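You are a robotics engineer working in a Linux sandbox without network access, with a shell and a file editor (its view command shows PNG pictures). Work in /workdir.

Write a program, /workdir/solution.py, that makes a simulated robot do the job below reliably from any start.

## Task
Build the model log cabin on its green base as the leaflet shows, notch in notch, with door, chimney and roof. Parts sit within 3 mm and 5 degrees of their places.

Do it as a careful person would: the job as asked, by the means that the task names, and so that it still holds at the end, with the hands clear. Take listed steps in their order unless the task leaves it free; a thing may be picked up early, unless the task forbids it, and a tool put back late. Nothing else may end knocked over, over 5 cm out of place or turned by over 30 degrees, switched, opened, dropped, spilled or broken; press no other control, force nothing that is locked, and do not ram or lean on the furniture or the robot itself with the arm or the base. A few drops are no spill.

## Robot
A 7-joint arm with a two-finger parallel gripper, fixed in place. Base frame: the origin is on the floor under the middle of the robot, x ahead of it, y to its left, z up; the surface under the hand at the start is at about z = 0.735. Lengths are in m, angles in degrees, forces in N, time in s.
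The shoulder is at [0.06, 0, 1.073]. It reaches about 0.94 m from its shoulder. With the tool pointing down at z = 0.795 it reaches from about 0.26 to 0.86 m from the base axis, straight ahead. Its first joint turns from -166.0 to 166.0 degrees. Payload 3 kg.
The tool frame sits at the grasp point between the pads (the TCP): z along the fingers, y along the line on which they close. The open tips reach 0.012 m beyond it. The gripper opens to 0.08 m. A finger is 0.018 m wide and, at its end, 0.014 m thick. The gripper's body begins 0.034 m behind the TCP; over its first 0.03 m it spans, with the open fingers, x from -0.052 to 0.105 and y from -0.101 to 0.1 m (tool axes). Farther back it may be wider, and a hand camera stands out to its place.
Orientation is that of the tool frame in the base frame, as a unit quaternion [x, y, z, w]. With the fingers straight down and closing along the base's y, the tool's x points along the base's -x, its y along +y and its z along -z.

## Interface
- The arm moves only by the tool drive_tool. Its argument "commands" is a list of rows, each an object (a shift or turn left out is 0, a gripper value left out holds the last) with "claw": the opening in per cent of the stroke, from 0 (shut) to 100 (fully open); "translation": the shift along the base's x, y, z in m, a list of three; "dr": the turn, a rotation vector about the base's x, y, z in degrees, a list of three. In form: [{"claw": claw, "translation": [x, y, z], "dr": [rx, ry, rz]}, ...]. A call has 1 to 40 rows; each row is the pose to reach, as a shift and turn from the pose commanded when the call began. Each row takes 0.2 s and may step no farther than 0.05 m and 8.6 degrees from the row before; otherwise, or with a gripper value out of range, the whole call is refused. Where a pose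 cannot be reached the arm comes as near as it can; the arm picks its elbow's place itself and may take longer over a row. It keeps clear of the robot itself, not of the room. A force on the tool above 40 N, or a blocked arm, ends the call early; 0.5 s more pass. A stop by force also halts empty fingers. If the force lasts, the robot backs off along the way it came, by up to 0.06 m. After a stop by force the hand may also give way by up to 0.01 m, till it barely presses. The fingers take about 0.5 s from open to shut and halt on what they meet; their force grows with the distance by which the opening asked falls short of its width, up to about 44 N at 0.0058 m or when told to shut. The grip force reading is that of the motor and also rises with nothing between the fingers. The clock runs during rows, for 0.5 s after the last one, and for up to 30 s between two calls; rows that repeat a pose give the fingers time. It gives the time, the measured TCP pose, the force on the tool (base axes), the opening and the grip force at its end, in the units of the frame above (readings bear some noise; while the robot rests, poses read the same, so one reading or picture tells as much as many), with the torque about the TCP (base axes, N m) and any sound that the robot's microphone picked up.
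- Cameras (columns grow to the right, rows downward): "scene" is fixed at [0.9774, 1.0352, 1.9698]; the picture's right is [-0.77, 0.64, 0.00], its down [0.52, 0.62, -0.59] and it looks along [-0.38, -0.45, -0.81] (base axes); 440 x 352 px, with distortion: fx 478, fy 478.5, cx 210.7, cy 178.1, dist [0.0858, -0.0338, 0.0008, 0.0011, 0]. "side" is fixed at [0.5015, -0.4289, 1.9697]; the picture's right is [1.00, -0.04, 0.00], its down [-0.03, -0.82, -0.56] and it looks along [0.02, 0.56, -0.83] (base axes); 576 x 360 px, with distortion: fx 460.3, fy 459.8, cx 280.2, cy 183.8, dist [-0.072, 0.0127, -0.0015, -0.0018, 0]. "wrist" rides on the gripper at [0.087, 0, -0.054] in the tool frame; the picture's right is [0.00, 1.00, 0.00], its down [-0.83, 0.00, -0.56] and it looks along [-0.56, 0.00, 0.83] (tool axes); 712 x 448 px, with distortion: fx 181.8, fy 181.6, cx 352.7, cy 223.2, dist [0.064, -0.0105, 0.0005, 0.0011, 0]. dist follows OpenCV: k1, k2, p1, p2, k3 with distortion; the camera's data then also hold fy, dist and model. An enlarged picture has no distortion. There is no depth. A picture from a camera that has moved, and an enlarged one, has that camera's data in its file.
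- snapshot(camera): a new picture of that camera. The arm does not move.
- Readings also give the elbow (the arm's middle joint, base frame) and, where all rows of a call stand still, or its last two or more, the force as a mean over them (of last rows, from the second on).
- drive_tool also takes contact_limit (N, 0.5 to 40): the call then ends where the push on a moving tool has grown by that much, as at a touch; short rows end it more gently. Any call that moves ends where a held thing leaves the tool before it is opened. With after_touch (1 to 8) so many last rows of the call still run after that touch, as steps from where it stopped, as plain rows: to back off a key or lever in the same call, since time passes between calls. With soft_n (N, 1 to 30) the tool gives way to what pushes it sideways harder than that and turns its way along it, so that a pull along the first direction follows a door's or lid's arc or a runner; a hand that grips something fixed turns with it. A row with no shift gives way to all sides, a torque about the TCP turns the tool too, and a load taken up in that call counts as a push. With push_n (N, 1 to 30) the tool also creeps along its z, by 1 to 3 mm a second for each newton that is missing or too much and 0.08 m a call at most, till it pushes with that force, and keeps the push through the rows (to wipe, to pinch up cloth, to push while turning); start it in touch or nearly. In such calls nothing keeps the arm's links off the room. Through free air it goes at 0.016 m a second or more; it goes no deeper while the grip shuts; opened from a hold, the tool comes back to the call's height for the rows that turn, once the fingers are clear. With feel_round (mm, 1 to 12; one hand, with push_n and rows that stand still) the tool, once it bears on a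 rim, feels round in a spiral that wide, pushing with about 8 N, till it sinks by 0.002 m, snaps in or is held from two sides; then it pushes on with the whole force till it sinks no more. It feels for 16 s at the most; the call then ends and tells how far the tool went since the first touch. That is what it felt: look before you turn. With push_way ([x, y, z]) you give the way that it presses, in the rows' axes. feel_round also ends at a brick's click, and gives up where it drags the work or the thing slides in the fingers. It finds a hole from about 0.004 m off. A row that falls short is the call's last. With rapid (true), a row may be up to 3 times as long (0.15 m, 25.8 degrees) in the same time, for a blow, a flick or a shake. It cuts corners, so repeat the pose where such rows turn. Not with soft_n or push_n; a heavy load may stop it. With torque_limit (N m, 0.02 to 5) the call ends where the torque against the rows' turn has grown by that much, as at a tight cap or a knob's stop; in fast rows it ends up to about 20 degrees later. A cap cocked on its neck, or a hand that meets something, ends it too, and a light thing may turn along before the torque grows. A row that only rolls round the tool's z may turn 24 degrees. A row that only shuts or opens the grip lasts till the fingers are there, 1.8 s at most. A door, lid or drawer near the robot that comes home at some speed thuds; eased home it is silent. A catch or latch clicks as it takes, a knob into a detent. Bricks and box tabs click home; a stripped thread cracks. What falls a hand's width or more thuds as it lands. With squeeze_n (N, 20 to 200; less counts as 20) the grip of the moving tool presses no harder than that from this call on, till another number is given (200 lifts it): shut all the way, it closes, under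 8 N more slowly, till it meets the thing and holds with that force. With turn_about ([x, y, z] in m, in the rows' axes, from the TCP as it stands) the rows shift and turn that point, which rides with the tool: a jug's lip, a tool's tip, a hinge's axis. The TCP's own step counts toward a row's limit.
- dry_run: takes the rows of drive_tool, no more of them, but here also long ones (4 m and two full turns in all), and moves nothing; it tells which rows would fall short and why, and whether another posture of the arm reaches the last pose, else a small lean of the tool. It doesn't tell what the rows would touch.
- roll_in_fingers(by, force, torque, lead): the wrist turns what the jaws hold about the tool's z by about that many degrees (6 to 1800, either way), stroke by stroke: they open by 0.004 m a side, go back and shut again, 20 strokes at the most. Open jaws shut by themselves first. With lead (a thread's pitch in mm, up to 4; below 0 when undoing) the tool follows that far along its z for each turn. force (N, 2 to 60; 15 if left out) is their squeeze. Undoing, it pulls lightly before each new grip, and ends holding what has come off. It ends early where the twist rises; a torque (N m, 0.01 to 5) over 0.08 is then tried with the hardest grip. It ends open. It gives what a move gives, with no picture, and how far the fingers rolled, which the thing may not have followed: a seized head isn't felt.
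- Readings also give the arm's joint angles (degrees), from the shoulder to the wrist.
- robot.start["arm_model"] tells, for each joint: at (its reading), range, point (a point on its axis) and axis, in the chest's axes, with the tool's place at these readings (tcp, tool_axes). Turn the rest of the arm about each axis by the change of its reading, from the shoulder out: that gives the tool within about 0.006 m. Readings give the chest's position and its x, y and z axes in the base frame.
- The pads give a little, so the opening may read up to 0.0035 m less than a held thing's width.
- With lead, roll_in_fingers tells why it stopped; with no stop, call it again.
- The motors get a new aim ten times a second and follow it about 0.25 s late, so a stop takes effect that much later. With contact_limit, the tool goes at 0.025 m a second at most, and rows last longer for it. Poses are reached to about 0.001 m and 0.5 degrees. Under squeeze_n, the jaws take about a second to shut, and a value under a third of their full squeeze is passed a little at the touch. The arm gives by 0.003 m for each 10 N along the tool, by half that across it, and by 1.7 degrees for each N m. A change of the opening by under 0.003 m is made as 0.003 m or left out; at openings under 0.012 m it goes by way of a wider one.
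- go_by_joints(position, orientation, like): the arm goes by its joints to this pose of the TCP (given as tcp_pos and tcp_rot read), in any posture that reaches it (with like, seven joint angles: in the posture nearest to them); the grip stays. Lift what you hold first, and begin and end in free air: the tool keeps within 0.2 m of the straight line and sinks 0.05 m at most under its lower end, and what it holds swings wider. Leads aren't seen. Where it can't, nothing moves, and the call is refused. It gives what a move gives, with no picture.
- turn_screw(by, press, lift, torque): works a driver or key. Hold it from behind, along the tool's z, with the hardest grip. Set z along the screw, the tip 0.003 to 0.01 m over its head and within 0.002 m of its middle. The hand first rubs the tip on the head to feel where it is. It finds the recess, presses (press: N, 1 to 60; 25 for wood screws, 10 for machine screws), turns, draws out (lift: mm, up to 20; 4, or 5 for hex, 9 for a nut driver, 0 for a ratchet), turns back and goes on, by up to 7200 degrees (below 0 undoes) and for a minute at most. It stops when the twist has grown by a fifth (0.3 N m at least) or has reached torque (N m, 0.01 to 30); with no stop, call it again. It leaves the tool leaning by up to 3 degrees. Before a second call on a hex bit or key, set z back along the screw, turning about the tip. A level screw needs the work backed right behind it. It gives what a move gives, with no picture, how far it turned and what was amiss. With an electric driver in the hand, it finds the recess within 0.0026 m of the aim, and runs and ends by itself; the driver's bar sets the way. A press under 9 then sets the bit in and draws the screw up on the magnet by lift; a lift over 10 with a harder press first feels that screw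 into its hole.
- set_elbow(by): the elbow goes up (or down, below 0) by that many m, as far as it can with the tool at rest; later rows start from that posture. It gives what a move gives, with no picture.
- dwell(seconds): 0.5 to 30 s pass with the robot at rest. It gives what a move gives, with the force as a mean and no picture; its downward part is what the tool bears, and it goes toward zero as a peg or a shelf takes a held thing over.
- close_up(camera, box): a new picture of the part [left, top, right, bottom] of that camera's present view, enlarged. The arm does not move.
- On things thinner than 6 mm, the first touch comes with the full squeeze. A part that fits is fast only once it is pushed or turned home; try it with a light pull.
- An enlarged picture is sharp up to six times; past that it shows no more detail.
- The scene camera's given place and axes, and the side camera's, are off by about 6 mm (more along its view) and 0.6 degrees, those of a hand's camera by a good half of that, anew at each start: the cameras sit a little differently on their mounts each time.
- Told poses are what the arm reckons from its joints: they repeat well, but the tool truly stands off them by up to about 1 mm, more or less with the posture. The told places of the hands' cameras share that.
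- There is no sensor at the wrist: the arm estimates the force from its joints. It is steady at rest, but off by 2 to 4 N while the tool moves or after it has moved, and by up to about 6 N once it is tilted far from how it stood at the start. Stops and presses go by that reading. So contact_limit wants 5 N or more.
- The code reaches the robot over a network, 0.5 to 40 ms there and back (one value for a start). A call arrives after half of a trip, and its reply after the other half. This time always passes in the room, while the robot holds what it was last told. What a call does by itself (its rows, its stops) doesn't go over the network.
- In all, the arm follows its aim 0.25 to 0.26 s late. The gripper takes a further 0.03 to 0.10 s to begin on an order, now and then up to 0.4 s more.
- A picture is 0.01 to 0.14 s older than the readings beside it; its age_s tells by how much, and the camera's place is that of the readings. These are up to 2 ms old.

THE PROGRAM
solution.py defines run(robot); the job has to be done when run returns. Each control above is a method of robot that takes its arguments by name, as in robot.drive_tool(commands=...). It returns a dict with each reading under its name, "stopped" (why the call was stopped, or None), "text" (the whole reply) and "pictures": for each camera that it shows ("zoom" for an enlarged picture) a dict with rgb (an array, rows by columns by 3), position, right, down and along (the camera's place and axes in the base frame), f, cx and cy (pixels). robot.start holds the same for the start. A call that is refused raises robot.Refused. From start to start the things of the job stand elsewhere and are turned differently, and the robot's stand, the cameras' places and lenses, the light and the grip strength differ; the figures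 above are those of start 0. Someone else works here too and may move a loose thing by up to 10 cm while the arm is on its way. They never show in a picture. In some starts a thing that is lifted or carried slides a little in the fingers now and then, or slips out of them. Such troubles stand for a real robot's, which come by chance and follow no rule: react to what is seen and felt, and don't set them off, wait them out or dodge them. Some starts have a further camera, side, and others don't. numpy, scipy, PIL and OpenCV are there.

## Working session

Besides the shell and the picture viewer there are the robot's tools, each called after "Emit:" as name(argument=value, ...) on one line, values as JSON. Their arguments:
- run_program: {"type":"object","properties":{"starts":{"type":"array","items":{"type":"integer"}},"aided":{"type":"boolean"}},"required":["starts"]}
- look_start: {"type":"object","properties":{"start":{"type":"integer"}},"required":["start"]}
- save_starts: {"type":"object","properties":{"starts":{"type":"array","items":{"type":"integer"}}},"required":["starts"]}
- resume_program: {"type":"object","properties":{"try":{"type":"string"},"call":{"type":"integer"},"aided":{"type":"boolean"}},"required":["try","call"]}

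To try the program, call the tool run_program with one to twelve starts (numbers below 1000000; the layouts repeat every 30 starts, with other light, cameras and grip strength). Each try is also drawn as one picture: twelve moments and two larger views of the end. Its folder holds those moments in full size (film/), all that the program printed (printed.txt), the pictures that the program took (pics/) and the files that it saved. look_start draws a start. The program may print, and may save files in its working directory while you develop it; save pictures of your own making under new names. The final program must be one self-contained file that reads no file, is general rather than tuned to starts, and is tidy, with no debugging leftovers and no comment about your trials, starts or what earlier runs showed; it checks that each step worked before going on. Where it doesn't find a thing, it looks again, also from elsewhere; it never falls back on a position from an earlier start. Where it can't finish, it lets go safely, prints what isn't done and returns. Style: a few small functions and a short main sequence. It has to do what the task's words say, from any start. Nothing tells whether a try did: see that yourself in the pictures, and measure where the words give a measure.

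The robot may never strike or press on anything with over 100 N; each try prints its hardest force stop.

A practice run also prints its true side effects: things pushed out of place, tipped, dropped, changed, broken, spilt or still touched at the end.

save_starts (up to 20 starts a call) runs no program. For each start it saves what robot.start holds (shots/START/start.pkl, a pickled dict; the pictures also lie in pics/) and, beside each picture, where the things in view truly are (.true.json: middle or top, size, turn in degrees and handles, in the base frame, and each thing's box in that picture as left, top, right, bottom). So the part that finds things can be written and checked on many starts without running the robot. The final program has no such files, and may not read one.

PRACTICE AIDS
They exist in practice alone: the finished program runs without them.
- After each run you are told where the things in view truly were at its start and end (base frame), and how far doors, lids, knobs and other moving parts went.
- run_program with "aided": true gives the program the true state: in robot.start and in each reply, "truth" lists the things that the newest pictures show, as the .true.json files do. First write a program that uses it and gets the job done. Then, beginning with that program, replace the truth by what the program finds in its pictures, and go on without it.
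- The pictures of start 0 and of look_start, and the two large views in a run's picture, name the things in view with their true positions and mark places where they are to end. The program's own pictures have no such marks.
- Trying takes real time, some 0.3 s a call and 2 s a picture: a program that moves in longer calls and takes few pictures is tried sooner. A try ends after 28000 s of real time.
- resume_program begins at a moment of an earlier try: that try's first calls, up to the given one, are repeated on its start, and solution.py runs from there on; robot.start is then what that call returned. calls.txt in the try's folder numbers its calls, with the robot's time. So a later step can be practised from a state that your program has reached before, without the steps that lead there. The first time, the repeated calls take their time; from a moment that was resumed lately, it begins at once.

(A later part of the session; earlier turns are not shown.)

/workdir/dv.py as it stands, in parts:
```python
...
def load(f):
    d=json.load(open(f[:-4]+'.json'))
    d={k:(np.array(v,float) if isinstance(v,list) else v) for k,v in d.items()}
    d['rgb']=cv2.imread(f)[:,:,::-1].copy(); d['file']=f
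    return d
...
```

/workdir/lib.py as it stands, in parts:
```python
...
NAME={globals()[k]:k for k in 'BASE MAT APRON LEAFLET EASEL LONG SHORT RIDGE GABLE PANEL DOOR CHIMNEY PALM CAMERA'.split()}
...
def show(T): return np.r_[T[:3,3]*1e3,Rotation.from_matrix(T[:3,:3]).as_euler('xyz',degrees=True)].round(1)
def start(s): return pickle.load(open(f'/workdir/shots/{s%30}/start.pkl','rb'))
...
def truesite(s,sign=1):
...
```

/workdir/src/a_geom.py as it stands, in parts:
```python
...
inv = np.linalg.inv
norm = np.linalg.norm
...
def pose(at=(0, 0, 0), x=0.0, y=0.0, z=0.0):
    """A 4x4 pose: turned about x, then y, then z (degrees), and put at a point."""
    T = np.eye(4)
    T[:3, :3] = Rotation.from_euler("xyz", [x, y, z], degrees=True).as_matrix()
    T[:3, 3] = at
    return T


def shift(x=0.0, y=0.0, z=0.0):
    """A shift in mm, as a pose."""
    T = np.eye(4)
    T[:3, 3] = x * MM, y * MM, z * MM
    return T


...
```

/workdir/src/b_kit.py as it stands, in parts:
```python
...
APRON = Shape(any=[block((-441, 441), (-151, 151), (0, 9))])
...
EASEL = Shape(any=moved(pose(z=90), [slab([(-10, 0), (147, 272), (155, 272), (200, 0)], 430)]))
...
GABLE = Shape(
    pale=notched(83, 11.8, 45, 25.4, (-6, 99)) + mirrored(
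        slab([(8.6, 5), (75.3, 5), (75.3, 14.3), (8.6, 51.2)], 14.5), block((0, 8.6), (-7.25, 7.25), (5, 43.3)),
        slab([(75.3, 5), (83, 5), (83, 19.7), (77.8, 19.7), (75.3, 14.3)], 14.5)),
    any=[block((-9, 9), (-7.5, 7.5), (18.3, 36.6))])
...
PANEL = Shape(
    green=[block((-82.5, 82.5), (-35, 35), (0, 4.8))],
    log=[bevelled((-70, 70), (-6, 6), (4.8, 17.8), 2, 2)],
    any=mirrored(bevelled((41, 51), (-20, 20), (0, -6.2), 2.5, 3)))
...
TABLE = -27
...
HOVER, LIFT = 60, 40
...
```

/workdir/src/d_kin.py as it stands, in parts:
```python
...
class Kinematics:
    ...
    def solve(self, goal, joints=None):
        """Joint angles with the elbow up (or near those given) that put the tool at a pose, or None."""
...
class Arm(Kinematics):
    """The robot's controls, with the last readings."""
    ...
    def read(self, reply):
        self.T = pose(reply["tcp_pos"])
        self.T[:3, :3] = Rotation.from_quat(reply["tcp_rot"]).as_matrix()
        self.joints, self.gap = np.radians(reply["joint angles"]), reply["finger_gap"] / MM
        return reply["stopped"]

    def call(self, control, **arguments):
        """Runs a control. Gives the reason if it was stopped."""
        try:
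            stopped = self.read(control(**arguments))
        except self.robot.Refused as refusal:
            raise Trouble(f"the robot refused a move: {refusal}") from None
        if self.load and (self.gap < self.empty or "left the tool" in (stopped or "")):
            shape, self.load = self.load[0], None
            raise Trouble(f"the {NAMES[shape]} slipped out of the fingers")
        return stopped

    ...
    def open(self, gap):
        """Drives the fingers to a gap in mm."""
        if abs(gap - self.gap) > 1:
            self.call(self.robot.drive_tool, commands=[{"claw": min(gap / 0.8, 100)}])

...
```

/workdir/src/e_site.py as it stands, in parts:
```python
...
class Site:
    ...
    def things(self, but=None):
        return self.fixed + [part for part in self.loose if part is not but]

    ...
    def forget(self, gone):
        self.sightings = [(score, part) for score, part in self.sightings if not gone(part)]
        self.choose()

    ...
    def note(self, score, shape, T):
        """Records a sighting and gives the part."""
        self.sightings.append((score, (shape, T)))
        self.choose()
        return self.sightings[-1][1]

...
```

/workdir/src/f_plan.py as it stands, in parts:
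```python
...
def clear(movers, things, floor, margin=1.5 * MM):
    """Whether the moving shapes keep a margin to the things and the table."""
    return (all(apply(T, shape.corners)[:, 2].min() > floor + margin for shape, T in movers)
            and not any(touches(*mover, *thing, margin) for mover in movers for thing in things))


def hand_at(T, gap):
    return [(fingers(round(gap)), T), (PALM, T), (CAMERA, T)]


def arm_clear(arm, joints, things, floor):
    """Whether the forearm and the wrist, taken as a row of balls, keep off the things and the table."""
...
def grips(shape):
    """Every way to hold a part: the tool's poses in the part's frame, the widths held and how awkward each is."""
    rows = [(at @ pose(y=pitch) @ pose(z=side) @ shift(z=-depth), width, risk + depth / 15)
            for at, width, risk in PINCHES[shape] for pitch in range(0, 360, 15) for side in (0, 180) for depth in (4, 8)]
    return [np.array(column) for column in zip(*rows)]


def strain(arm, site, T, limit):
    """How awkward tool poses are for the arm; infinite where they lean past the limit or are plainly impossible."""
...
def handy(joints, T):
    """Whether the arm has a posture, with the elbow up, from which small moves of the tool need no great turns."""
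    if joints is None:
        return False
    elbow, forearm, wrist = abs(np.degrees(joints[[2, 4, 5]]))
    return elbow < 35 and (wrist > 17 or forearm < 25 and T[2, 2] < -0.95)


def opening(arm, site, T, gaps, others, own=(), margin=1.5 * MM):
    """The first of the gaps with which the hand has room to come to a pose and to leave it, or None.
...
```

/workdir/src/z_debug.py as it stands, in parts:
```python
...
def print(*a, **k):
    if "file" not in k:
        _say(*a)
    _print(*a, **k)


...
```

```bash
cd /workdir && cat src/c_view.py; cat t77.py; cat ed.py; cat lib.py
```

```text
# ---------------------------------------------------------------- Seeing

def edge_tensor(lab):
    """For each pixel the squared colour gradient, as a vector of twice its angle."""
    gx, gy = (cv2.Scharr(lab[..., :3], cv2.CV_32F, dx, 1 - dx) / 32 for dx in (1, 0))
    return np.dstack([(gx * gx - gy * gy).sum(2), 2 * (gx * gy).sum(2)])


def paint_fits(lab):
    """How well colours suit each paint, however deep the shade. Where the picture is burnt out, any paint may be."""
    light, a, b, glare = np.moveaxis(lab, -1, 0)
    gain = 66 / (np.clip(light, 20, 50) + 16)
    return np.clip([suits(gain * a, gain * b) for suits in PAINTS.values()], 0.8 * glare.clip(0, 1), 1)


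def sample(image, pixels):
    pixels = pixels.astype(np.float32)
    return cv2.remap(image, pixels[..., 0], pixels[..., 1], cv2.INTER_CUBIC, borderMode=cv2.BORDER_REPLICATE)


def camera_pose(picture):
    T = np.eye(4)
    T[:3] = np.column_stack([picture[key] for key in ("right", "down", "along", "position")])
    return T


class View:
    """An enlarged (so undistorted) picture, with its camera's pose and the things that hide others in it."""

    def __init__(self, picture, mount=np.eye(4), screens=(), tint=1):
        self.f, self.centre = picture["f"], np.array([picture["cx"], picture["cy"]])
        self.T, self.screens = camera_pose(picture) @ mount, list(screens)
        self.raw = cv2.GaussianBlur(np.float32(picture["rgb"]) / 255, (0, 0), 0.9)
        self.develop(tint)

    def develop(self, tint):
        """Works out the Lab colours, with the glare as a fourth value, and the edges."""
        lab = cv2.cvtColor(np.float32(self.raw * tint).clip(0, 1), cv2.COLOR_RGB2Lab)
        self.lab = np.dstack([lab, np.clip((self.raw.max(2) - 0.93) / 0.04, 0, 1)])
        self.tensor = edge_tensor(self.lab)

    def project(self, points):
        """Pixels and depths of points."""
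        local = (points - self.T[:3, 3]) @ self.T[:3, :3]
        depth = np.maximum(local[..., 2:], 1e-3)
        return self.centre + self.f * local[..., :2] / depth, depth[..., 0]

    def holds(self, points):
        pixels = self.project(points)[0]
        return np.all((pixels > 3) & (pixels < np.array(self.lab.shape[1::-1]) - 4), axis=-1)

    def grain(self, T):
        """The size of a pixel at a pose."""
        return self.project(T[:3, 3])[1] / self.f

    def visible(self, shape, T, others=()):
        """Indices of the shape's edge samples that this view would show if it stood at T."""
        index = shape.outline(apply(inv(T), self.T[:3, 3]))
        index = index[self.holds(apply(T, shape.point[index]))]
        for screen, at in [*self.screens, *others]:
            back = inv(at)
            index = index[~screen.hides(apply(back @ T, shape.point[index]), apply(back, self.T[:3, 3]))]
        return index

    def unexplained(self, things):
        """An image that is 0 along the edges which these things show, and 1 elsewhere."""
        image = np.ones(self.lab.shape[:2], np.float32)
        for shape, T in things:
            index = self.visible(shape, T, things)
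            dashes = shape.point[index, None] + 1.3 * MM * shape.tangent[index, None] * np.array([[-1], [1]])
            cv2.polylines(image, np.int32(self.project(apply(T, dashes))[0]), False, 0, int(3 * MM / self.grain(T)) + 1)
        return image

    def edges_near(self, points, tangents, reach):
        """Searches across model edges. Gives each one's direction of search in space, and the
        offsets (m) and strengths (0 to 1) of the picture's edges that run alike."""
        pixels, depth = self.project(points)
        along = unit(self.project(points + MM * tangents)[0] - pixels)
        normal = np.column_stack([-along[:, 1], along[:, 0]])
        count = int(min(reach * self.f / np.median(depth), 80)) + 4
        steps = np.arange(-count, count + 1)
        found = sample(self.tensor, pixels[:, None] + steps[:, None] * normal[:, None])
        nx, ny = normal.T[..., None]
        energy = found[..., 0] * (nx * nx - ny * ny) + found[..., 1] * 2 * nx * ny
        profile = np.sqrt(np.maximum(3 * energy - 2 * norm(found, axis=2), 0))
        before, peak, after = profile[:, :-2], profile[:, 1:-1], profile[:, 2:]
        strength = np.where((peak > before) & (peak >= after), peak ** 2 / (peak ** 2 + 1.5 ** 2), 0)
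        offset = steps[1:-1] + np.clip((after - before) / np.maximum(2 * (2 * peak - before - after), 1e-6), -1, 1)
        best = np.argsort(-strength, axis=1)[:, :6]
        slant = -np.sum(normal * (pixels - self.centre), axis=1) / self.f
        across = np.column_stack([normal, slant]) @ self.T[:3, :3].T
        size = norm(across, axis=1, keepdims=True)
        offset = np.take_along_axis(offset, best, 1) * depth[:, None] / self.f / size
        return across / size, offset, np.take_along_axis(strength, best, 1)

    def support(self, shape, T, index):
        """How well the picture bears out each of these edge samples, from 0 to 1."""
        blur = max(0.35 * MM, self.grain(T))
        _, offset, strength = self.edges_near(apply(T, shape.point[index]), shape.tangent[index] @ T[:3, :3].T, 3 * blur)
        return np.max(strength * np.exp(-0.5 * (offset / blur) ** 2), axis=1)


def levers(T, points, directions):
    """How far points go along their directions for a small step of the frame T."""
    directions = directions @ T[:3, :3]
    return np.hstack([directions, np.cross(apply(inv(T), points), directions)])


def best_step(rows, blur, slack, so_far):
    """The step that lays edge samples on the picture edges near them. rows: (levers, offsets, strengths)
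    for each view. slack: how freely each of the step's values may go beyond the steps so far."""
    jacobian, offset, strength = (np.vstack(column) for column in zip(*rows))
    hold, step = np.diag((2 * blur / np.array(slack)) ** 2), np.zeros(len(slack))
    for _ in range(8):
        miss = offset - (jacobian @ step)[:, None]
        weight = strength * np.exp(-0.5 * (miss / blur) ** 2)
        weight /= weight.sum(1, keepdims=True) + 0.15
        step += np.linalg.solve((jacobian.T * weight.sum(1)) @ jacobian + hold,
                                jacobian.T @ (weight * miss).sum(1) - hold @ (so_far + step))
    return step


def blurs(doubt, grain):
    """Ever finer tolerances, from the doubt about a pose down to a pixel."""
    return np.geomspace(doubt, grain, 2 + max(0, round(np.log2(doubt / grain))))


# How freely a fit may shift along and turn about the base's axes.
FREE = (0.02, 0.02, 0.02, 0.5, 0.5, 0.5)
LYING = (0.02, 0.02, 0.0005, 0.1, 0.1, 0.5)
STEADY = (0.02, 0.02, 0.002, 1e-4, 1e-4, 0.1)
LEVEL = (0.05, 0.05, 1e-6, 1e-6, 1e-6, 0.5)
PLUMB = (1e-6, 1e-6, 0.02, 1e-6, 1e-6, 1e-6)


def fit(shape, T, views, doubt=4 * MM, others=(), slack=FREE):
    """Moves a shape from about T till its edges lie on those in the pictures."""
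    total, pivot = np.zeros(6), pose(apply(T, shape.middle))
    shown = [(view, index) for view in views if len(index := view.visible(shape, T, others))]
    for blur in blurs(doubt, max(0.25 * MM, np.mean([view.grain(T) for view in views]))) if shown else ():
        rows = []
        for view, index in shown:
            points = apply(T, shape.point[index])
            across, *edges = view.edges_near(points, shape.tangent[index] @ T[:3, :3].T, 2.5 * blur)
            rows.append((levers(pivot, points, across), *edges))
        step = best_step(rows, blur, slack, total)
        T, total = pivot @ nudge(step) @ inv(pivot) @ T, total + step
    return T


def fit_roll(log, T, view, rolls):
    """Turns a log about its axis, by one of the rolls, till the creases in its notches lie on edges in the picture."""
    def merit(roll):
        index = view.visible(log, T @ pose(x=roll))
        index = index[abs(log.tangent[index, 0]) < 0.5]
        if len(index) < 10:
            return 0
        found, crease = view.support(log, T @ pose(x=roll), index), abs(log.tangent[index, 1]) > 0.999
        return found[crease].sum() / (crease.sum() + 10) + found.mean() - min(abs(roll), 20) / 400
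    return T @ pose(x=max(rolls, key=merit))


def balance(tangents):
    """Weights that let the few edges across a thing count about as much as the many along it."""
    weights = np.sum((tangents @ tangents.T) ** 8, axis=1) ** -0.7
    return weights / weights.sum()


def likeness(shape, T, views, others=()):
    """How well the pictures bear out the edges and paints of a shape at T, from 0 to 1."""
    total, count = 0.0, 20
    for view in views:
        index = view.visible(shape, T, others)
        if len(index) > 10:
            edges = balance(shape.tangent[index]) @ view.support(shape, T, index)
            inset = np.clip(view.grain(T) / MM, 0.4, 1) * (shape.inner - shape.point)[index]
            colours = paint_fits(sample(view.lab, view.project(apply(T, shape.point[index] + inset))[0][None])[0])
            total += len(index) * edges * colours[shape.paint[index], np.arange(len(index))].mean()
            count += len(index)
    return total / count


def search(view, ground, half, wanted, known=()):
    """Slides the outlines of shapes over the picture, rectified to a patch of ground with these half sizes.
    wanted: (shape, its poses at the patch's origin, how many to find). The edges of known things don't count.
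    Gives (score, shape, pose) for each find."""
    cell, unexplained = 2.5 * MM, view.unexplained(known)
    rim = int(max(norm(apply(T, shape.corners)[:, :2], axis=1).max() for shape, poses, _ in wanted for T in poses) / cell) + 2
    nx, ny = (int(h / cell) for h in half)
    xs, ys = (np.arange(-2 * (n + rim), 2 * (n + rim)) * cell / 2 - cell / 4 for n in (nx, ny))

    @functools.cache
    def level(height):
        points = apply(ground, np.dstack([*np.meshgrid(xs, ys), np.full((len(ys), len(xs)), height * MM)]))
        lab, counts = (sample(image, view.project(points)[0]) for image in (view.lab, unexplained))
        tensor = edge_tensor(lab) * (counts[..., None] > 0.5)
        tensor = cv2.GaussianBlur(tensor / (norm(tensor, axis=2, keepdims=True) + 3 ** 2), (0, 0), 1.5)
        inside = view.holds(points)
        return [cv2.resize(m * inside, None, fx=0.5, fy=0.5, interpolation=cv2.INTER_AREA)
                for m in (tensor[..., 0], tensor[..., 1], *paint_fits(lab))]

    def window(point, channel):
        i, j = np.round(point[:2] / cell).astype(int) + rim
        return level(6 * round(point[2] / (6 * MM)))[channel][j:j + 2 * ny, i:i + 2 * nx]

    found = []
    for shape, poses, count in wanted:
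        best, which = np.zeros((2, 2 * ny, 2 * nx), np.float32)
        for k, T in enumerate(poses):
            index, weights = plan_outline(shape, tuple(T[2, :3].round(3)))
            tangents = shape.tangent[index] @ T[:3, :3].T
            angles = 2 * np.arctan2(tangents[:, 1], tangents[:, 0])
            edges, colours = np.zeros((2, *best.shape), np.float32)
            for point, angle, weight in zip(apply(T, shape.point[index]), angles, weights):
                cv2.scaleAdd(window(point, 0), -weight * np.cos(angle), edges, edges)
                cv2.scaleAdd(window(point, 1), -weight * np.sin(angle), edges, edges)
            for point, paint in zip(apply(T, shape.inner[index[::3]]), shape.paint[index[::3]]):
                colours += window(point, 2 + paint)
            score = edges * (colours / len(index[::3])) ** 2
            which[score > best] = k
            np.maximum(best, score, out=best)
        peaks = np.argwhere((best == cv2.dilate(best, np.ones((15, 15)))) & (best > 0.05))
        for j, i in sorted(peaks, key=lambda peak: -best[tuple(peak)])[:count]:
            found.append((best[j, i], shape, ground @ pose(((i - nx) * cell, (j - ny) * cell, 0)) @ poses[int(which[j, i])]))
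    return found


@functools.cache
def plan_outline(shape, up):
    """Some sixty edge samples that show when a shape is seen from far above, and their weights."""
    index = shape.outline(10 * np.array(up) + 0.01)
    index = index[(abs(shape.tangent[index] @ up) < 0.7) & (shape.point[index] @ up < 0.135)]
    index = np.random.default_rng(0).permutation(index)[:90]
    flat = shape.tangent[index] - np.outer(shape.tangent[index] @ up, up)
    return index, balance(unit(flat))


def calibrate(base, views):
    """Finds how the hand camera truly sits on its mount, from views of the base with the hand turned
    different ways. Gives the correction and the base's pose. Both keep the error in the base's height."""
    total, mount = np.zeros(12), np.eye(4)
    for blur in [6 * MM, *blurs(6 * MM, 0.4 * MM)]:
        rows = []
        for view in views:
            index = view.visible(BASE, base)
            points = apply(base, BASE.point[index])
            across, *edges = view.edges_near(points, BASE.tangent[index] @ base[:3, :3].T, 2.5 * blur)
            rows.append((np.hstack([levers(base, points, across), -levers(view.T, points, across)]), *edges))
        step = best_step(rows, blur, (0.05, 0.05, 1e-6, 1e-4, 1e-4, 0.5, 0.005, 0.005, 0.005, 0.02, 0.02, 0.02), total)
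        base, mount, total = base @ nudge(step[:6]), mount @ nudge(step[6:]), total + step
        for view in views:
            view.T = view.T @ nudge(step[6:])
    return mount, base
# gutter gable: which layouts can grip it
exec(open('lib.py').read())
class R: pass
seen=set()
for s in map(int,sys.argv[1:]):
    S=truesite(s); B=S.base; r=R(); r.start=start(s); arm=Arm(r); out=[]; t0=time.time()
    import glob as G
    f=[x for x in sorted(G.glob('runs/0[45]*/snaps.pkl')) if int(x.split('start')[1].split('/')[0])%30==s]
    if f: S.fixtures[1]=(EASEL,[T for n,T in pickle.load(open(f[-1],'rb'))[0]['fixtures'] if n=='EASEL'][0])
    S.forget(lambda p:p[0] not in (PANEL,)); S.built=tuple(range(13))
    for y in (112,116,122,135):
        T=B@shift(252,y,TABLE+11.8)@pose(x=-96); S.forget(lambda p:p[0] is GABLE); part=S.note(1,GABLE,T)
        if touches(GABLE,T,*S.fixtures[1],-9*MM): out.append('leaf'); continue
        plan=choose_part(arm,S,[part],STEPS[13][1]); out.append(f'w{plan.width:.0f}c{plan.cost:.1f}' if plan else 'NO')
    print(s,(B[:2,3]*1e3).round(),show(inv(B)@S.fixtures[1][1])[[0,1,5]],out,'%.0fs'%(time.time()-t0),flush=True)
def sub(p,*pairs):
    p='/workdir/src/'+p+'.py'; s=open(p).read()
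    for a,b in pairs:
        assert a in s,(p,a)
        s=s.replace(a,b)
    open(p,'w').write(s)
def between(p,a,b,new):
    p='/workdir/src/'+p+'.py'; s=open(p).read(); i=s.index(a); j=s.index(b,i) if b else len(s); open(p,'w').write(s[:i]+new+s[j:])
import sys,time,glob,os,pickle,warnings; warnings.simplefilter('ignore')
for f in sorted(glob.glob('/workdir/src/*.py')): exec(compile(open(f).read(),f,'exec'))
from dv import load; from mont import mont; from truthlib import truth
np.set_printoptions(suppress=True,linewidth=200)
NAME={globals()[k]:k for k in 'BASE MAT APRON LEAFLET EASEL LONG SHORT RIDGE GABLE PANEL DOOR CHIMNEY PALM CAMERA'.split()}
KIND={'long toy log':LONG,'short toy log':SHORT,'toy gable':GABLE,'toy roof panel':PANEL,'toy ridge pole':RIDGE,'toy chimney':CHIMNEY}
def show(T): return np.r_[T[:3,3]*1e3,Rotation.from_matrix(T[:3,:3]).as_euler('xyz',degrees=True)].round(1)
def start(s): return pickle.load(open(f'/workdir/shots/{s%30}/start.pkl','rb'))
def wrist_view(p,s,mount=np.eye(4),gap=80):
    st=start(s); T=pose(st['tcp_pos']); T[:3,:3]=Rotation.from_quat(st['tcp_rot']).as_matrix()
    tool=camera_pose(p)@inv(inv(T)@camera_pose(st['pictures']['wrist']))
    v=View(p,mount,[(fingers(gap),tool),(PALM,tool@shift(z=-2))]); v.rgb=p['rgb']; v.tool=tool; return v
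def draw(v,items,s=1,im=None,col=(255,255,0)):
    if im is None: im=cv2.resize(v.rgb[:,:,::-1],None,fx=s,fy=s,interpolation=cv2.INTER_CUBIC)
    for shape,T in items:
        i=v.visible(shape,T,[o for o in items if o[1] is not T])
        for p in v.project(apply(T,shape.point[i]))[0]: cv2.circle(im,tuple(np.round(((p+.5)*s-.5)*8).astype(int)),6,col,-1,cv2.LINE_AA,3)
    return im
def zooms(run): return [load(f) for f in sorted(glob.glob(f'/workdir/runs/{run}/pics/*zoom.png'),key=lambda p:(len(p),p))]
def truebase(s):
    b=[t for t in truth(s%30) if 'base' in t['name']][0]
    return pose((*b['centre'][:2],.762),z=b['yaw'])@pose((-.0135,0,0))

def getsite(s):
    f=sorted(glob.glob(f'/workdir/runs/*_start{s}/snaps.pkl')); f=[x for x in f if pickle.load(open(x,'rb'))[0]['built']==0]
    if not f: return pickle.load(open(f'/workdir/tmp/site_{s}.pkl','rb'))
    n=pickle.load(open(f[-1],'rb'))[0]; return n['base'],n['fixtures'],[(k,T) for _,k,T in n['loose']]

def truesite(s,sign=1):
    B=truebase(s); S=Site(B); S.fixtures=[(MAT,B@shift(12,-49,TABLE)),(EASEL,B@shift(0,150,TABLE))]
    def drop(sh,T):
        p=apply(T,sh.point); return pose((0,0,np.max(S.ground(p)-p[:,2])))@T
    for t in truth(s%30):
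        sh=KIND.get(t['name'])
        if sh is None or sh is CHIMNEY: continue
        roll=(t.get('tilt',0)+90)%180-90 if sh in LOGS else 0
        roll=roll if abs(roll)>8 else 0
        c=[drop(sh,pose((*t['centre'][:2],1),z=t['yaw'])@pose(y=b)@pose(x=a+roll*sign)) for b in np.arange(-8,8.1,.5) for a in (range(-14,15,2) if sh is PANEL else [0])] if t['centre'][2]<.755 or sh is PANEL else [drop(sh,pose((*t['centre'][:2],1),z=t['yaw'],x=roll*sign))]
        S.note(1,sh,min(c,key=lambda T:apply(T,sh.middle)[2]))
    S.note(1,DOOR,B@shift(-380,52,-18)); return S

def logged(run,n,gap=None):
    """view n of a run with logged camera pose, and its log entries"""
    L=pickle.load(open(f'/workdir/runs/{run}/log.pkl','rb')); p=load(sorted(glob.glob(f'/workdir/runs/{run}/pics/*zoom.png'),key=lambda p:(len(p),p))[n])
    sn=pickle.load(open(f'/workdir/runs/{run}/snaps.pkl','rb'))[0]
    v=View(p,sn['mount'],tint=sn.get('tint',1)); v.rgb=p['rgb']; v.tool=camera_pose(p)@inv(sn['eye'])
    if gap: v.screens=[(fingers(gap),v.tool),(PALM,v.tool@shift(z=-2))]
    return v,[(tag,globals()[k],T) for tag,k,T,m,VT in L if m==n],sn

def snapsite(run,k=-1):
    sn=pickle.load(open(f'/workdir/runs/{run}/snaps.pkl','rb'))[k]
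    S=Site(sn['base']); S.fixtures=[(globals()[n],T) for n,T in sn['fixtures']]; S.built=tuple(range(sn['built']))
    for sc,n,T in sn['loose']: S.note(sc,globals()[n],T)
    return S,sn
def zoomview(run,n,sn,gap=8):
    p=load(sorted(glob.glob(f'/workdir/runs/{run}/pics/*zoom.png'),key=lambda p:(len(p),p))[n])
    v=View(p,sn['mount'],tint=sn.get('tint',1)); v.rgb=p['rgb']; v.tool=camera_pose(p)@inv(sn['eye']); v.screens=[(fingers(gap),v.tool),(PALM,v.tool@shift(z=-2))]
    return v
```

```bash
cd /workdir && cat t63.py; cat src/z_debug.py
```

```text
exec(open('lib.py').read())
class R: pass
run=sys.argv[1]; r=R(); r.start=start(int(run.split('start')[1])); arm=Arm(r)
n=len(pickle.load(open(f'runs/{run}/snaps.pkl','rb')))
S,sn=snapsite(run,min(n-1,12)); B=S.base; S.built=tuple(range(12)); S.forget(lambda p:p[0] in (LONG,SHORT,DOOR,CHIMNEY))
print(show(B),[(NAME[a],show(inv(B)@b)[[0,1,5]].round().astype(int).tolist()) for a,b in S.loose])
def why(T,g,part,o):
    if not clear(hand_at(T,g),[],S.floor): return 'floor'
    w=[NAME[x[0]] for x in [part,*o,(APRON,S.mat)] if not clear(hand_at(T,g),[x],-9)]
    if w: return w[0]
    q=arm.solve(T)
    if q is None: return 'ik'
    if not handy(q,T): return 'handy'
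    if not arm_clear(arm,q,o,S.floor): return 'arm:'+','.join(NAME[x[0]] for x in o if not arm_clear(arm,q,[x],-9))
    return 'ok' if opening(arm,S,T,[g],o,[part]) else 'other'
poses,widths,awk=grips(GABLE)
for part in S.parts(GABLE):
    res=collections.defaultdict(collections.Counter)
    for j in np.flatnonzero(widths>20):
        T=part[1]@poses[j]; l=np.degrees(np.arccos(-T[2,2]))
        if l<65: res[(widths[j],int(np.sign(poses[j][0,3])),int(round(np.degrees(np.arcsin(-poses[j][0,2]))/15)*15))][why(T,widths[j]+7,part,S.things(part))]+=1
    print(show(inv(B)@part[1]))
    for k in sorted(res):
        if k[1]*k[2]>0 and abs(k[2])>=30: print('  ',k,dict(res[k]))


import pickle as _pickle
_S = {"n": 0, "log": [], "calls": 0, "snaps": []}
_np = np.set_printoptions(suppress=True, linewidth=200)
_KEY = {globals()[k]: k for k in "BASE MAT LEAFLET EASEL LONG SHORT RIDGE GABLE PANEL DOOR CHIMNEY".split()}


def _show(T):
    import warnings
    warnings.simplefilter("ignore")
    return np.r_[T[:3, 3] * 1e3, Rotation.from_matrix(T[:3, :3]).as_euler("xyz", degrees=True)].round(1)


def _say(*words):
    with open("log.txt", "a") as f:
        print(f"c{_S['calls']}", *words, file=f)


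def log(tag, shape, score, T, view=None, extra=None, site=None):
    if site:
        _S["B"] = site.base
        for sc, part in site.sightings:
            if site.holds(part):
                _say("   ", NAMES[part[0]], round(sc, 2), _show(inv(site.base) @ part[1]))
    B = np.eye(4) if site or "B" not in _S else _S["B"]
    _say(tag, NAMES.get(shape, ""), round(score, 2) if isinstance(score, float) else str(score)[:40], _show(inv(B) @ T),
         "" if extra is None else _show(extra), "" if view is None else f"pic{view.number}")
    if view is not None:
        _S["log"].append((tag, _KEY[shape], T, view.number, view.T))
        _pickle.dump(_S["log"], open("log.pkl", "wb"))


_init, _print, _work, _run = View.__init__, print, work, run


def print(*a, **k):
    if "file" not in k:
        _say(*a)
    _print(*a, **k)


def _counted(self, *a, **k):
    _init(self, *a, **k)
    self.number = _S["n"]
    _S["n"] += 1


View.__init__ = _counted


def work(arm, site, shape, seat, attempt):
    attempt or _S["snaps"].append(dict(calls=_S["calls"], what='make room', base=site.base, mount=arm.mount, tint=arm.tint, eye=arm.eye, built=len(site.built),
                            lens={k: v for k, v in arm.lens.items() if k != "rgb"}, size=arm.lens["rgb"].shape,
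                            start={k: arm.robot.start[k] for k in ("arm_model", "chest position") if k in arm.robot.start},
                            T=arm.T, joints=arm.joints, gap=arm.gap,
                            fixtures=[(_KEY[s], T) for s, T in site.fixtures],
                            loose=[(sc, _KEY[p[0]], p[1]) for sc, p in site.sightings if site.holds(p)]))
    _pickle.dump(_S["snaps"], open("snaps.pkl", "wb"))
    _work(arm, site, shape, seat, attempt)


class _Robot:
    def __init__(self, robot):
        self._r, self.start, self.Refused = robot, robot.start, robot.Refused

    def __getattr__(self, name):
        def call(**k):
            _S["calls"] += 1
            try:
                reply = getattr(self._r, name)(**k)
            except self.Refused as e:
                _say("  ! refused", name, str(e)[:60], np.round(k.get("like", []), 0).tolist(), np.round(k.get("position", []), 3).tolist())
                raise
            if "joint angles" in reply and name != "close_up":
                with open("moves.txt", "a") as f:
                    _print(f"c{_S['calls']}", name[:5], reply["t"], reply["joint angles"], np.round(k.get("like", []), 0).tolist(),
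                           reply["tcp_pos"], reply["contact_force"], reply["finger_gap"], file=f)
            if reply.get("stopped") or "sound" in reply["text"].lower():
                _say("  !", name, str(reply.get("stopped"))[:70], reply.get("contact_force"), reply.get("finger_gap"),
                     [line[:80] for line in reply["text"].splitlines() if "sound" in line.lower()])
            return reply
        return call


def _restore(robot, snap):
    robot.start = dict(robot.start, **snap["start"], pictures={"wrist": dict(snap["lens"], rgb=np.zeros(snap["size"]))})
    arm = Arm(robot)
    arm.eye, arm.mount, arm.tint = snap["eye"], snap["mount"], snap.get("tint", 1)
    site = Site(snap["base"])
    site.fixtures, site.built = [(globals()[k], pose((*T[:2, 3], site.floor), z=yaw_of(T))) for k, T in snap["fixtures"]], tuple(range(snap["built"]))
    for sc, k, T in snap["loose"]:
        site.note(sc, globals()[k], T)
    _S["B"], _S["calls"] = site.base, snap["calls"]
    return arm, site


def run(robot):
    _run(_Robot(robot))
```

```bash
cd /workdir && cat > t78.py <<'EOF'
# why a gutter gable cannot be gripped
exec(open('lib.py').read())
class R: pass
import glob as G
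for s in map(int,sys.argv[2:]):
    S=truesite(s); B=S.base; r=R(); r.start=start(s); arm=Arm(r)
    f=[x for x in sorted(G.glob('runs/0[45]*/snaps.pkl')) if int(x.split('start')[1].split('/')[0])%30==s]
    if f: S.fixtures[1]=(EASEL,[T for n,T in pickle.load(open(f[-1],'rb'))[0]['fixtures'] if n=='EASEL'][0])
    S.forget(lambda p:p[0] not in (PANEL,)); S.built=tuple(range(13))
    y=float(sys.argv[1]); T=B@shift(252,y,TABLE+11.8)@pose(x=-96); part=S.note(1,GABLE,T)
    print(s,show(B)[[0,1,5]],'gable at',show(T)[:2],'r=%.0f'%(norm(T[:2,3]-arm.shoulder[:2])*1e3),'leaflet',show(inv(B)@S.fixtures[1][1])[[0,1,5]])
    def why(T,g,part,o):
        if not clear(hand_at(T,g),[],S.floor): return 'floor'
        w=[NAME[x[0]] for x in [part,*o,(APRON,S.mat)] if not clear(hand_at(T,g),[x],-9)]
        if w: return w[0]
        if not np.isfinite(strain(arm,S,T,92)): return 'span'
        q=arm.solve(T)
        if q is None: return 'ik'
        if not handy(q,T): return 'handy'
        if not arm_clear(arm,q,o,S.floor): return 'arm:'+','.join(NAME[x[0]] for x in o if not arm_clear(arm,q,[x],-9))
        for nm,away in (('hover',T@shift(z=-HOVER)),('lift',shift(z=LIFT)@T)):
            q2=arm.solve(away,q)
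            if q2 is None: return nm+'-ik'
            if not handy(q2,T): return nm+'-handy'
            if not arm_clear(arm,q2,o,S.floor): return nm+'-arm'
        return 'ok' if opening(arm,S,T,[g],o,[part]) else 'other'
    poses,widths,awk=grips(GABLE)
    res=collections.defaultdict(collections.Counter)
    for j in np.flatnonzero(widths>20):
        T=part[1]@poses[j]; l=np.degrees(np.arccos(-T[2,2]))
        if l<65: res[(round(widths[j]),int(np.sign(poses[j][0,3])),int(round(l/15)*15))][why(T,widths[j]+7,part,S.things(part))]+=1
    for k in sorted(res): print('  ',k,{a:b for a,b in res[k].items()})
EOF
python t78.py 116 0 9 | cut -c1-200
```

```text
0 [531.5 427.5 -45. ] gable at [791.7 331.4] r=803 leaflet [-74.4 157.4  -7.2]
   (25, -1, 0) {'MAT': 8, 'floor': 2, 'arm:GABLE': 2}
   (25, -1, 15) {'GABLE': 20, 'floor': 4}
   (25, -1, 30) {'GABLE': 15, 'floor': 9}
   (25, -1, 45) {'floor': 17, 'GABLE': 4, 'MAT': 3}
   (25, -1, 60) {'floor': 12}
   (25, 1, 0) {'MAT': 8, 'floor': 2, 'span': 2}
   (25, 1, 15) {'GABLE': 20, 'floor': 4}
   (25, 1, 30) {'GABLE': 15, 'floor': 9}
   (25, 1, 45) {'floor': 17, 'GABLE': 4, 'MAT': 3}
   (25, 1, 60) {'floor': 12}
   (32, -1, 0) {'floor': 6, 'MAT': 4, 'EASEL': 2}
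   (32, -1, 15) {'floor': 16, 'MAT': 8}
   (32, -1, 30) {'floor': 22, 'MAT': 2}
   (32, -1, 45) {'floor': 22, 'MAT': 1, 'GABLE': 1}
   (32, -1, 60) {'floor': 24}
   (32, 1, 0) {'floor': 6, 'MAT': 4, 'span': 2}
   (32, 1, 15) {'floor': 16, 'MAT': 8}
   (32, 1, 30) {'floor': 22, 'MAT': 2}
   (32, 1, 45) {'floor': 22, 'GABLE': 1, 'MAT': 1}
   (32, 1, 60) {'floor': 24}
   (63, -1, 0) {'floor': 10, 'EASEL': 1, 'span': 1}
   (63, -1, 15) {'floor': 24}
   (63, -1, 30) {'floor': 24}
   (63, -1, 45) {'floor': 24}
   (63, -1, 60) {'floor': 24}
   (63, 1, 0) {'floor': 10, 'EASEL': 1, 'span': 1}
   (63, 1, 15) {'floor': 24}
   (63, 1, 30) {'floor': 24}
   (63, 1, 45) {'floor': 24}
   (63, 1, 60) {'floor': 24}
9 [495.5 463.5 -45. ] gable at [755.7 367.4] r=787 leaflet [ -1.1 144.2  -0.5]
   (25, -1, 0) {'MAT': 8, 'floor': 2, 'arm:GABLE': 1, 'EASEL': 1}
   (25, -1, 15) {'GABLE': 20, 'floor': 4}
   (25, -1, 30) {'GABLE': 15, 'floor': 9}
   (25, -1, 45) {'floor': 17, 'GABLE': 4, 'MAT': 3}
   (25, -1, 60) {'floor': 12}
   (25, 1, 0) {'MAT': 8, 'floor': 2, 'span': 2}
   (25, 1, 15) {'GABLE': 20, 'floor': 4}
   (25, 1, 30) {'GABLE': 15, 'floor': 9}
   (25, 1, 45) {'floor': 17, 'GABLE': 4, 'MAT': 3}
   (25, 1, 60) {'floor': 12}
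   (32, -1, 0) {'floor': 6, 'MAT': 4, 'EASEL': 2}
   (32, -1, 15) {'floor': 16, 'MAT': 8}
   (32, -1, 30) {'floor': 22, 'MAT': 2}
   (32, -1, 45) {'floor': 22, 'MAT': 1, 'GABLE': 1}
   (32, -1, 60) {'floor': 24}
   (32, 1, 0) {'floor': 6, 'MAT': 4, 'span': 2}
   (32, 1, 15) {'floor': 16, 'MAT': 8}
   (32, 1, 30) {'floor': 22, 'MAT': 2}
   (32, 1, 45) {'floor': 22, 'GABLE': 1, 'MAT': 1}
   (32, 1, 60) {'floor': 24}
   (63, -1, 0) {'floor': 10, 'EASEL': 2}
   (63, -1, 15) {'floor': 24}
   (63, -1, 30) {'floor': 24}
   (63, -1, 45) {'floor': 24}
   (63, -1, 60) {'floor': 24}
   (63, 1, 0) {'floor': 10, 'span': 2}
   (63, 1, 15) {'floor': 24}
   (63, 1, 30) {'floor': 24}
   (63, 1, 45) {'floor': 24}
   (63, 1, 60) {'floor': 24}
```

```bash
cd /workdir && for r in runs/04[6-9]* runs/050*; do grep -h "slipped" $r/log.txt 2>/dev/null | sed "s|^|$(basename $r) |" | sed 's/Trying again: the //; s/ slipped out of the fingers//' | tr '\n' ';'; done | fold -w 200; echo; cat t62.py; cat lg.sh
```

```text
046_start43 c90 short log;046_start43 c333 long log;046_start43 c535 door;046_start64 c395 roof panel;046_start65 c176 long log;046_start65 c467 gable;046_start65 c555 roof panel;046_start66 c162 long
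 log;046_start66 c202 long log;046_start66 c389 gable;046_start68 c85 short log;046_start68 c129 short log;046_start68 c214 short log;047_start70 c74 long log;047_start70 c97 long log;047_start70 c320
 long log;047_start77 c119 short log;047_start77 c188 long log;047_start77 c320 long log;047_start77 c461 gable;047_start77 c556 gable;047_start77 c575 gable;047_start82 c190 short log;047_start86 c27
4 long log;047_start89 c303 long log;048_start121 c102 long log;048_start121 c126 long log;048_start122 c65 long log;048_start122 c476 gable;048_start130 c220 short log;048_start137 c315 long log;048_
start140 c59 long log;048_start140 c577 roof panel;048_start145 c1309 gable;048_start145 c1374 gable;048_start145 c1399 gable;050_start200 c368 gable;050_start202 c111 long log;050_start202 c255 short
 log;050_start208 c168 long log;050_start208 c418 ridge pole;
# fallen gables from the snaps of a run: plan the whole recovery offline
exec(open('lib.py').read())
class R: pass
for run in sys.argv[1:]:
    r=R(); r.start=start(int(run.split('start')[1])); arm=Arm(r)
    n=len(pickle.load(open(f'runs/{run}/snaps.pkl','rb')))
    S,sn=snapsite(run,min(n-1,12)); B=S.base; S.built=tuple(range(12)); S.forget(lambda p:p[0] in (LONG,SHORT,DOOR,CHIMNEY))
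    print("==",run,[(NAME[a],show(inv(B)@b).round().astype(int).tolist()) for a,b in S.loose if a is GABLE])
    lean=lambda T: round(np.degrees(np.arccos(-T[2,2])))
    for step in (12,13):
        shape,seat=STEPS[step]
        for n in range(4):
            t0=time.time(); plan=choose_part(arm,S,S.parts(shape),seat)
            if not plan: print('  no grip'); break
            S.forget(lambda p:p is plan.part); arm.load=shape,inv(plan.grip); arm.gap=plan.width-.6; arm.width=plan.width
            try: goal=choose_goal(arm,S,seat)
            except Trouble as e: print('  !!!',e); break
            arm.T=shift(z=LIFT)@plan.tool; arm.joints=arm.solve(arm.T)
            try: up,c,_=find_route(arm,S,shift(z=25)@goal@plan.grip); route=''
            except Trouble as e: route='NO ROUTE'
            direct=norm((goal-B@seat)[:3,3])<.02
            print('  ',show(inv(B)@plan.part[1])[:2],'grip',show(plan.grip).round().astype(int).tolist(),'w',plan.width,'lean',lean(plan.tool),lean(goal@plan.grip),'->',show(inv(B)@goal).round().astype(int).tolist(),route,f'c{plan.cost:.1f} {time.time()-t0:.0f}s')
            if direct: break
            S.note(1,shape,goal)
        S.built+=(step,)
#!/bin/sh
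# lg.sh RUN FROM TO : log lines between calls
awk -v a=$2 -v b=$3 '{n=substr($1,2)+0; if(n>=a&&n<=b) print}' runs/$1/log.txt | sed 's/  */ /g; s/\[ /[/g; s/stopped in row/row/; s/the force on the tool.*was ask[a-z]*//' | cut -c1-${4:-130}
```

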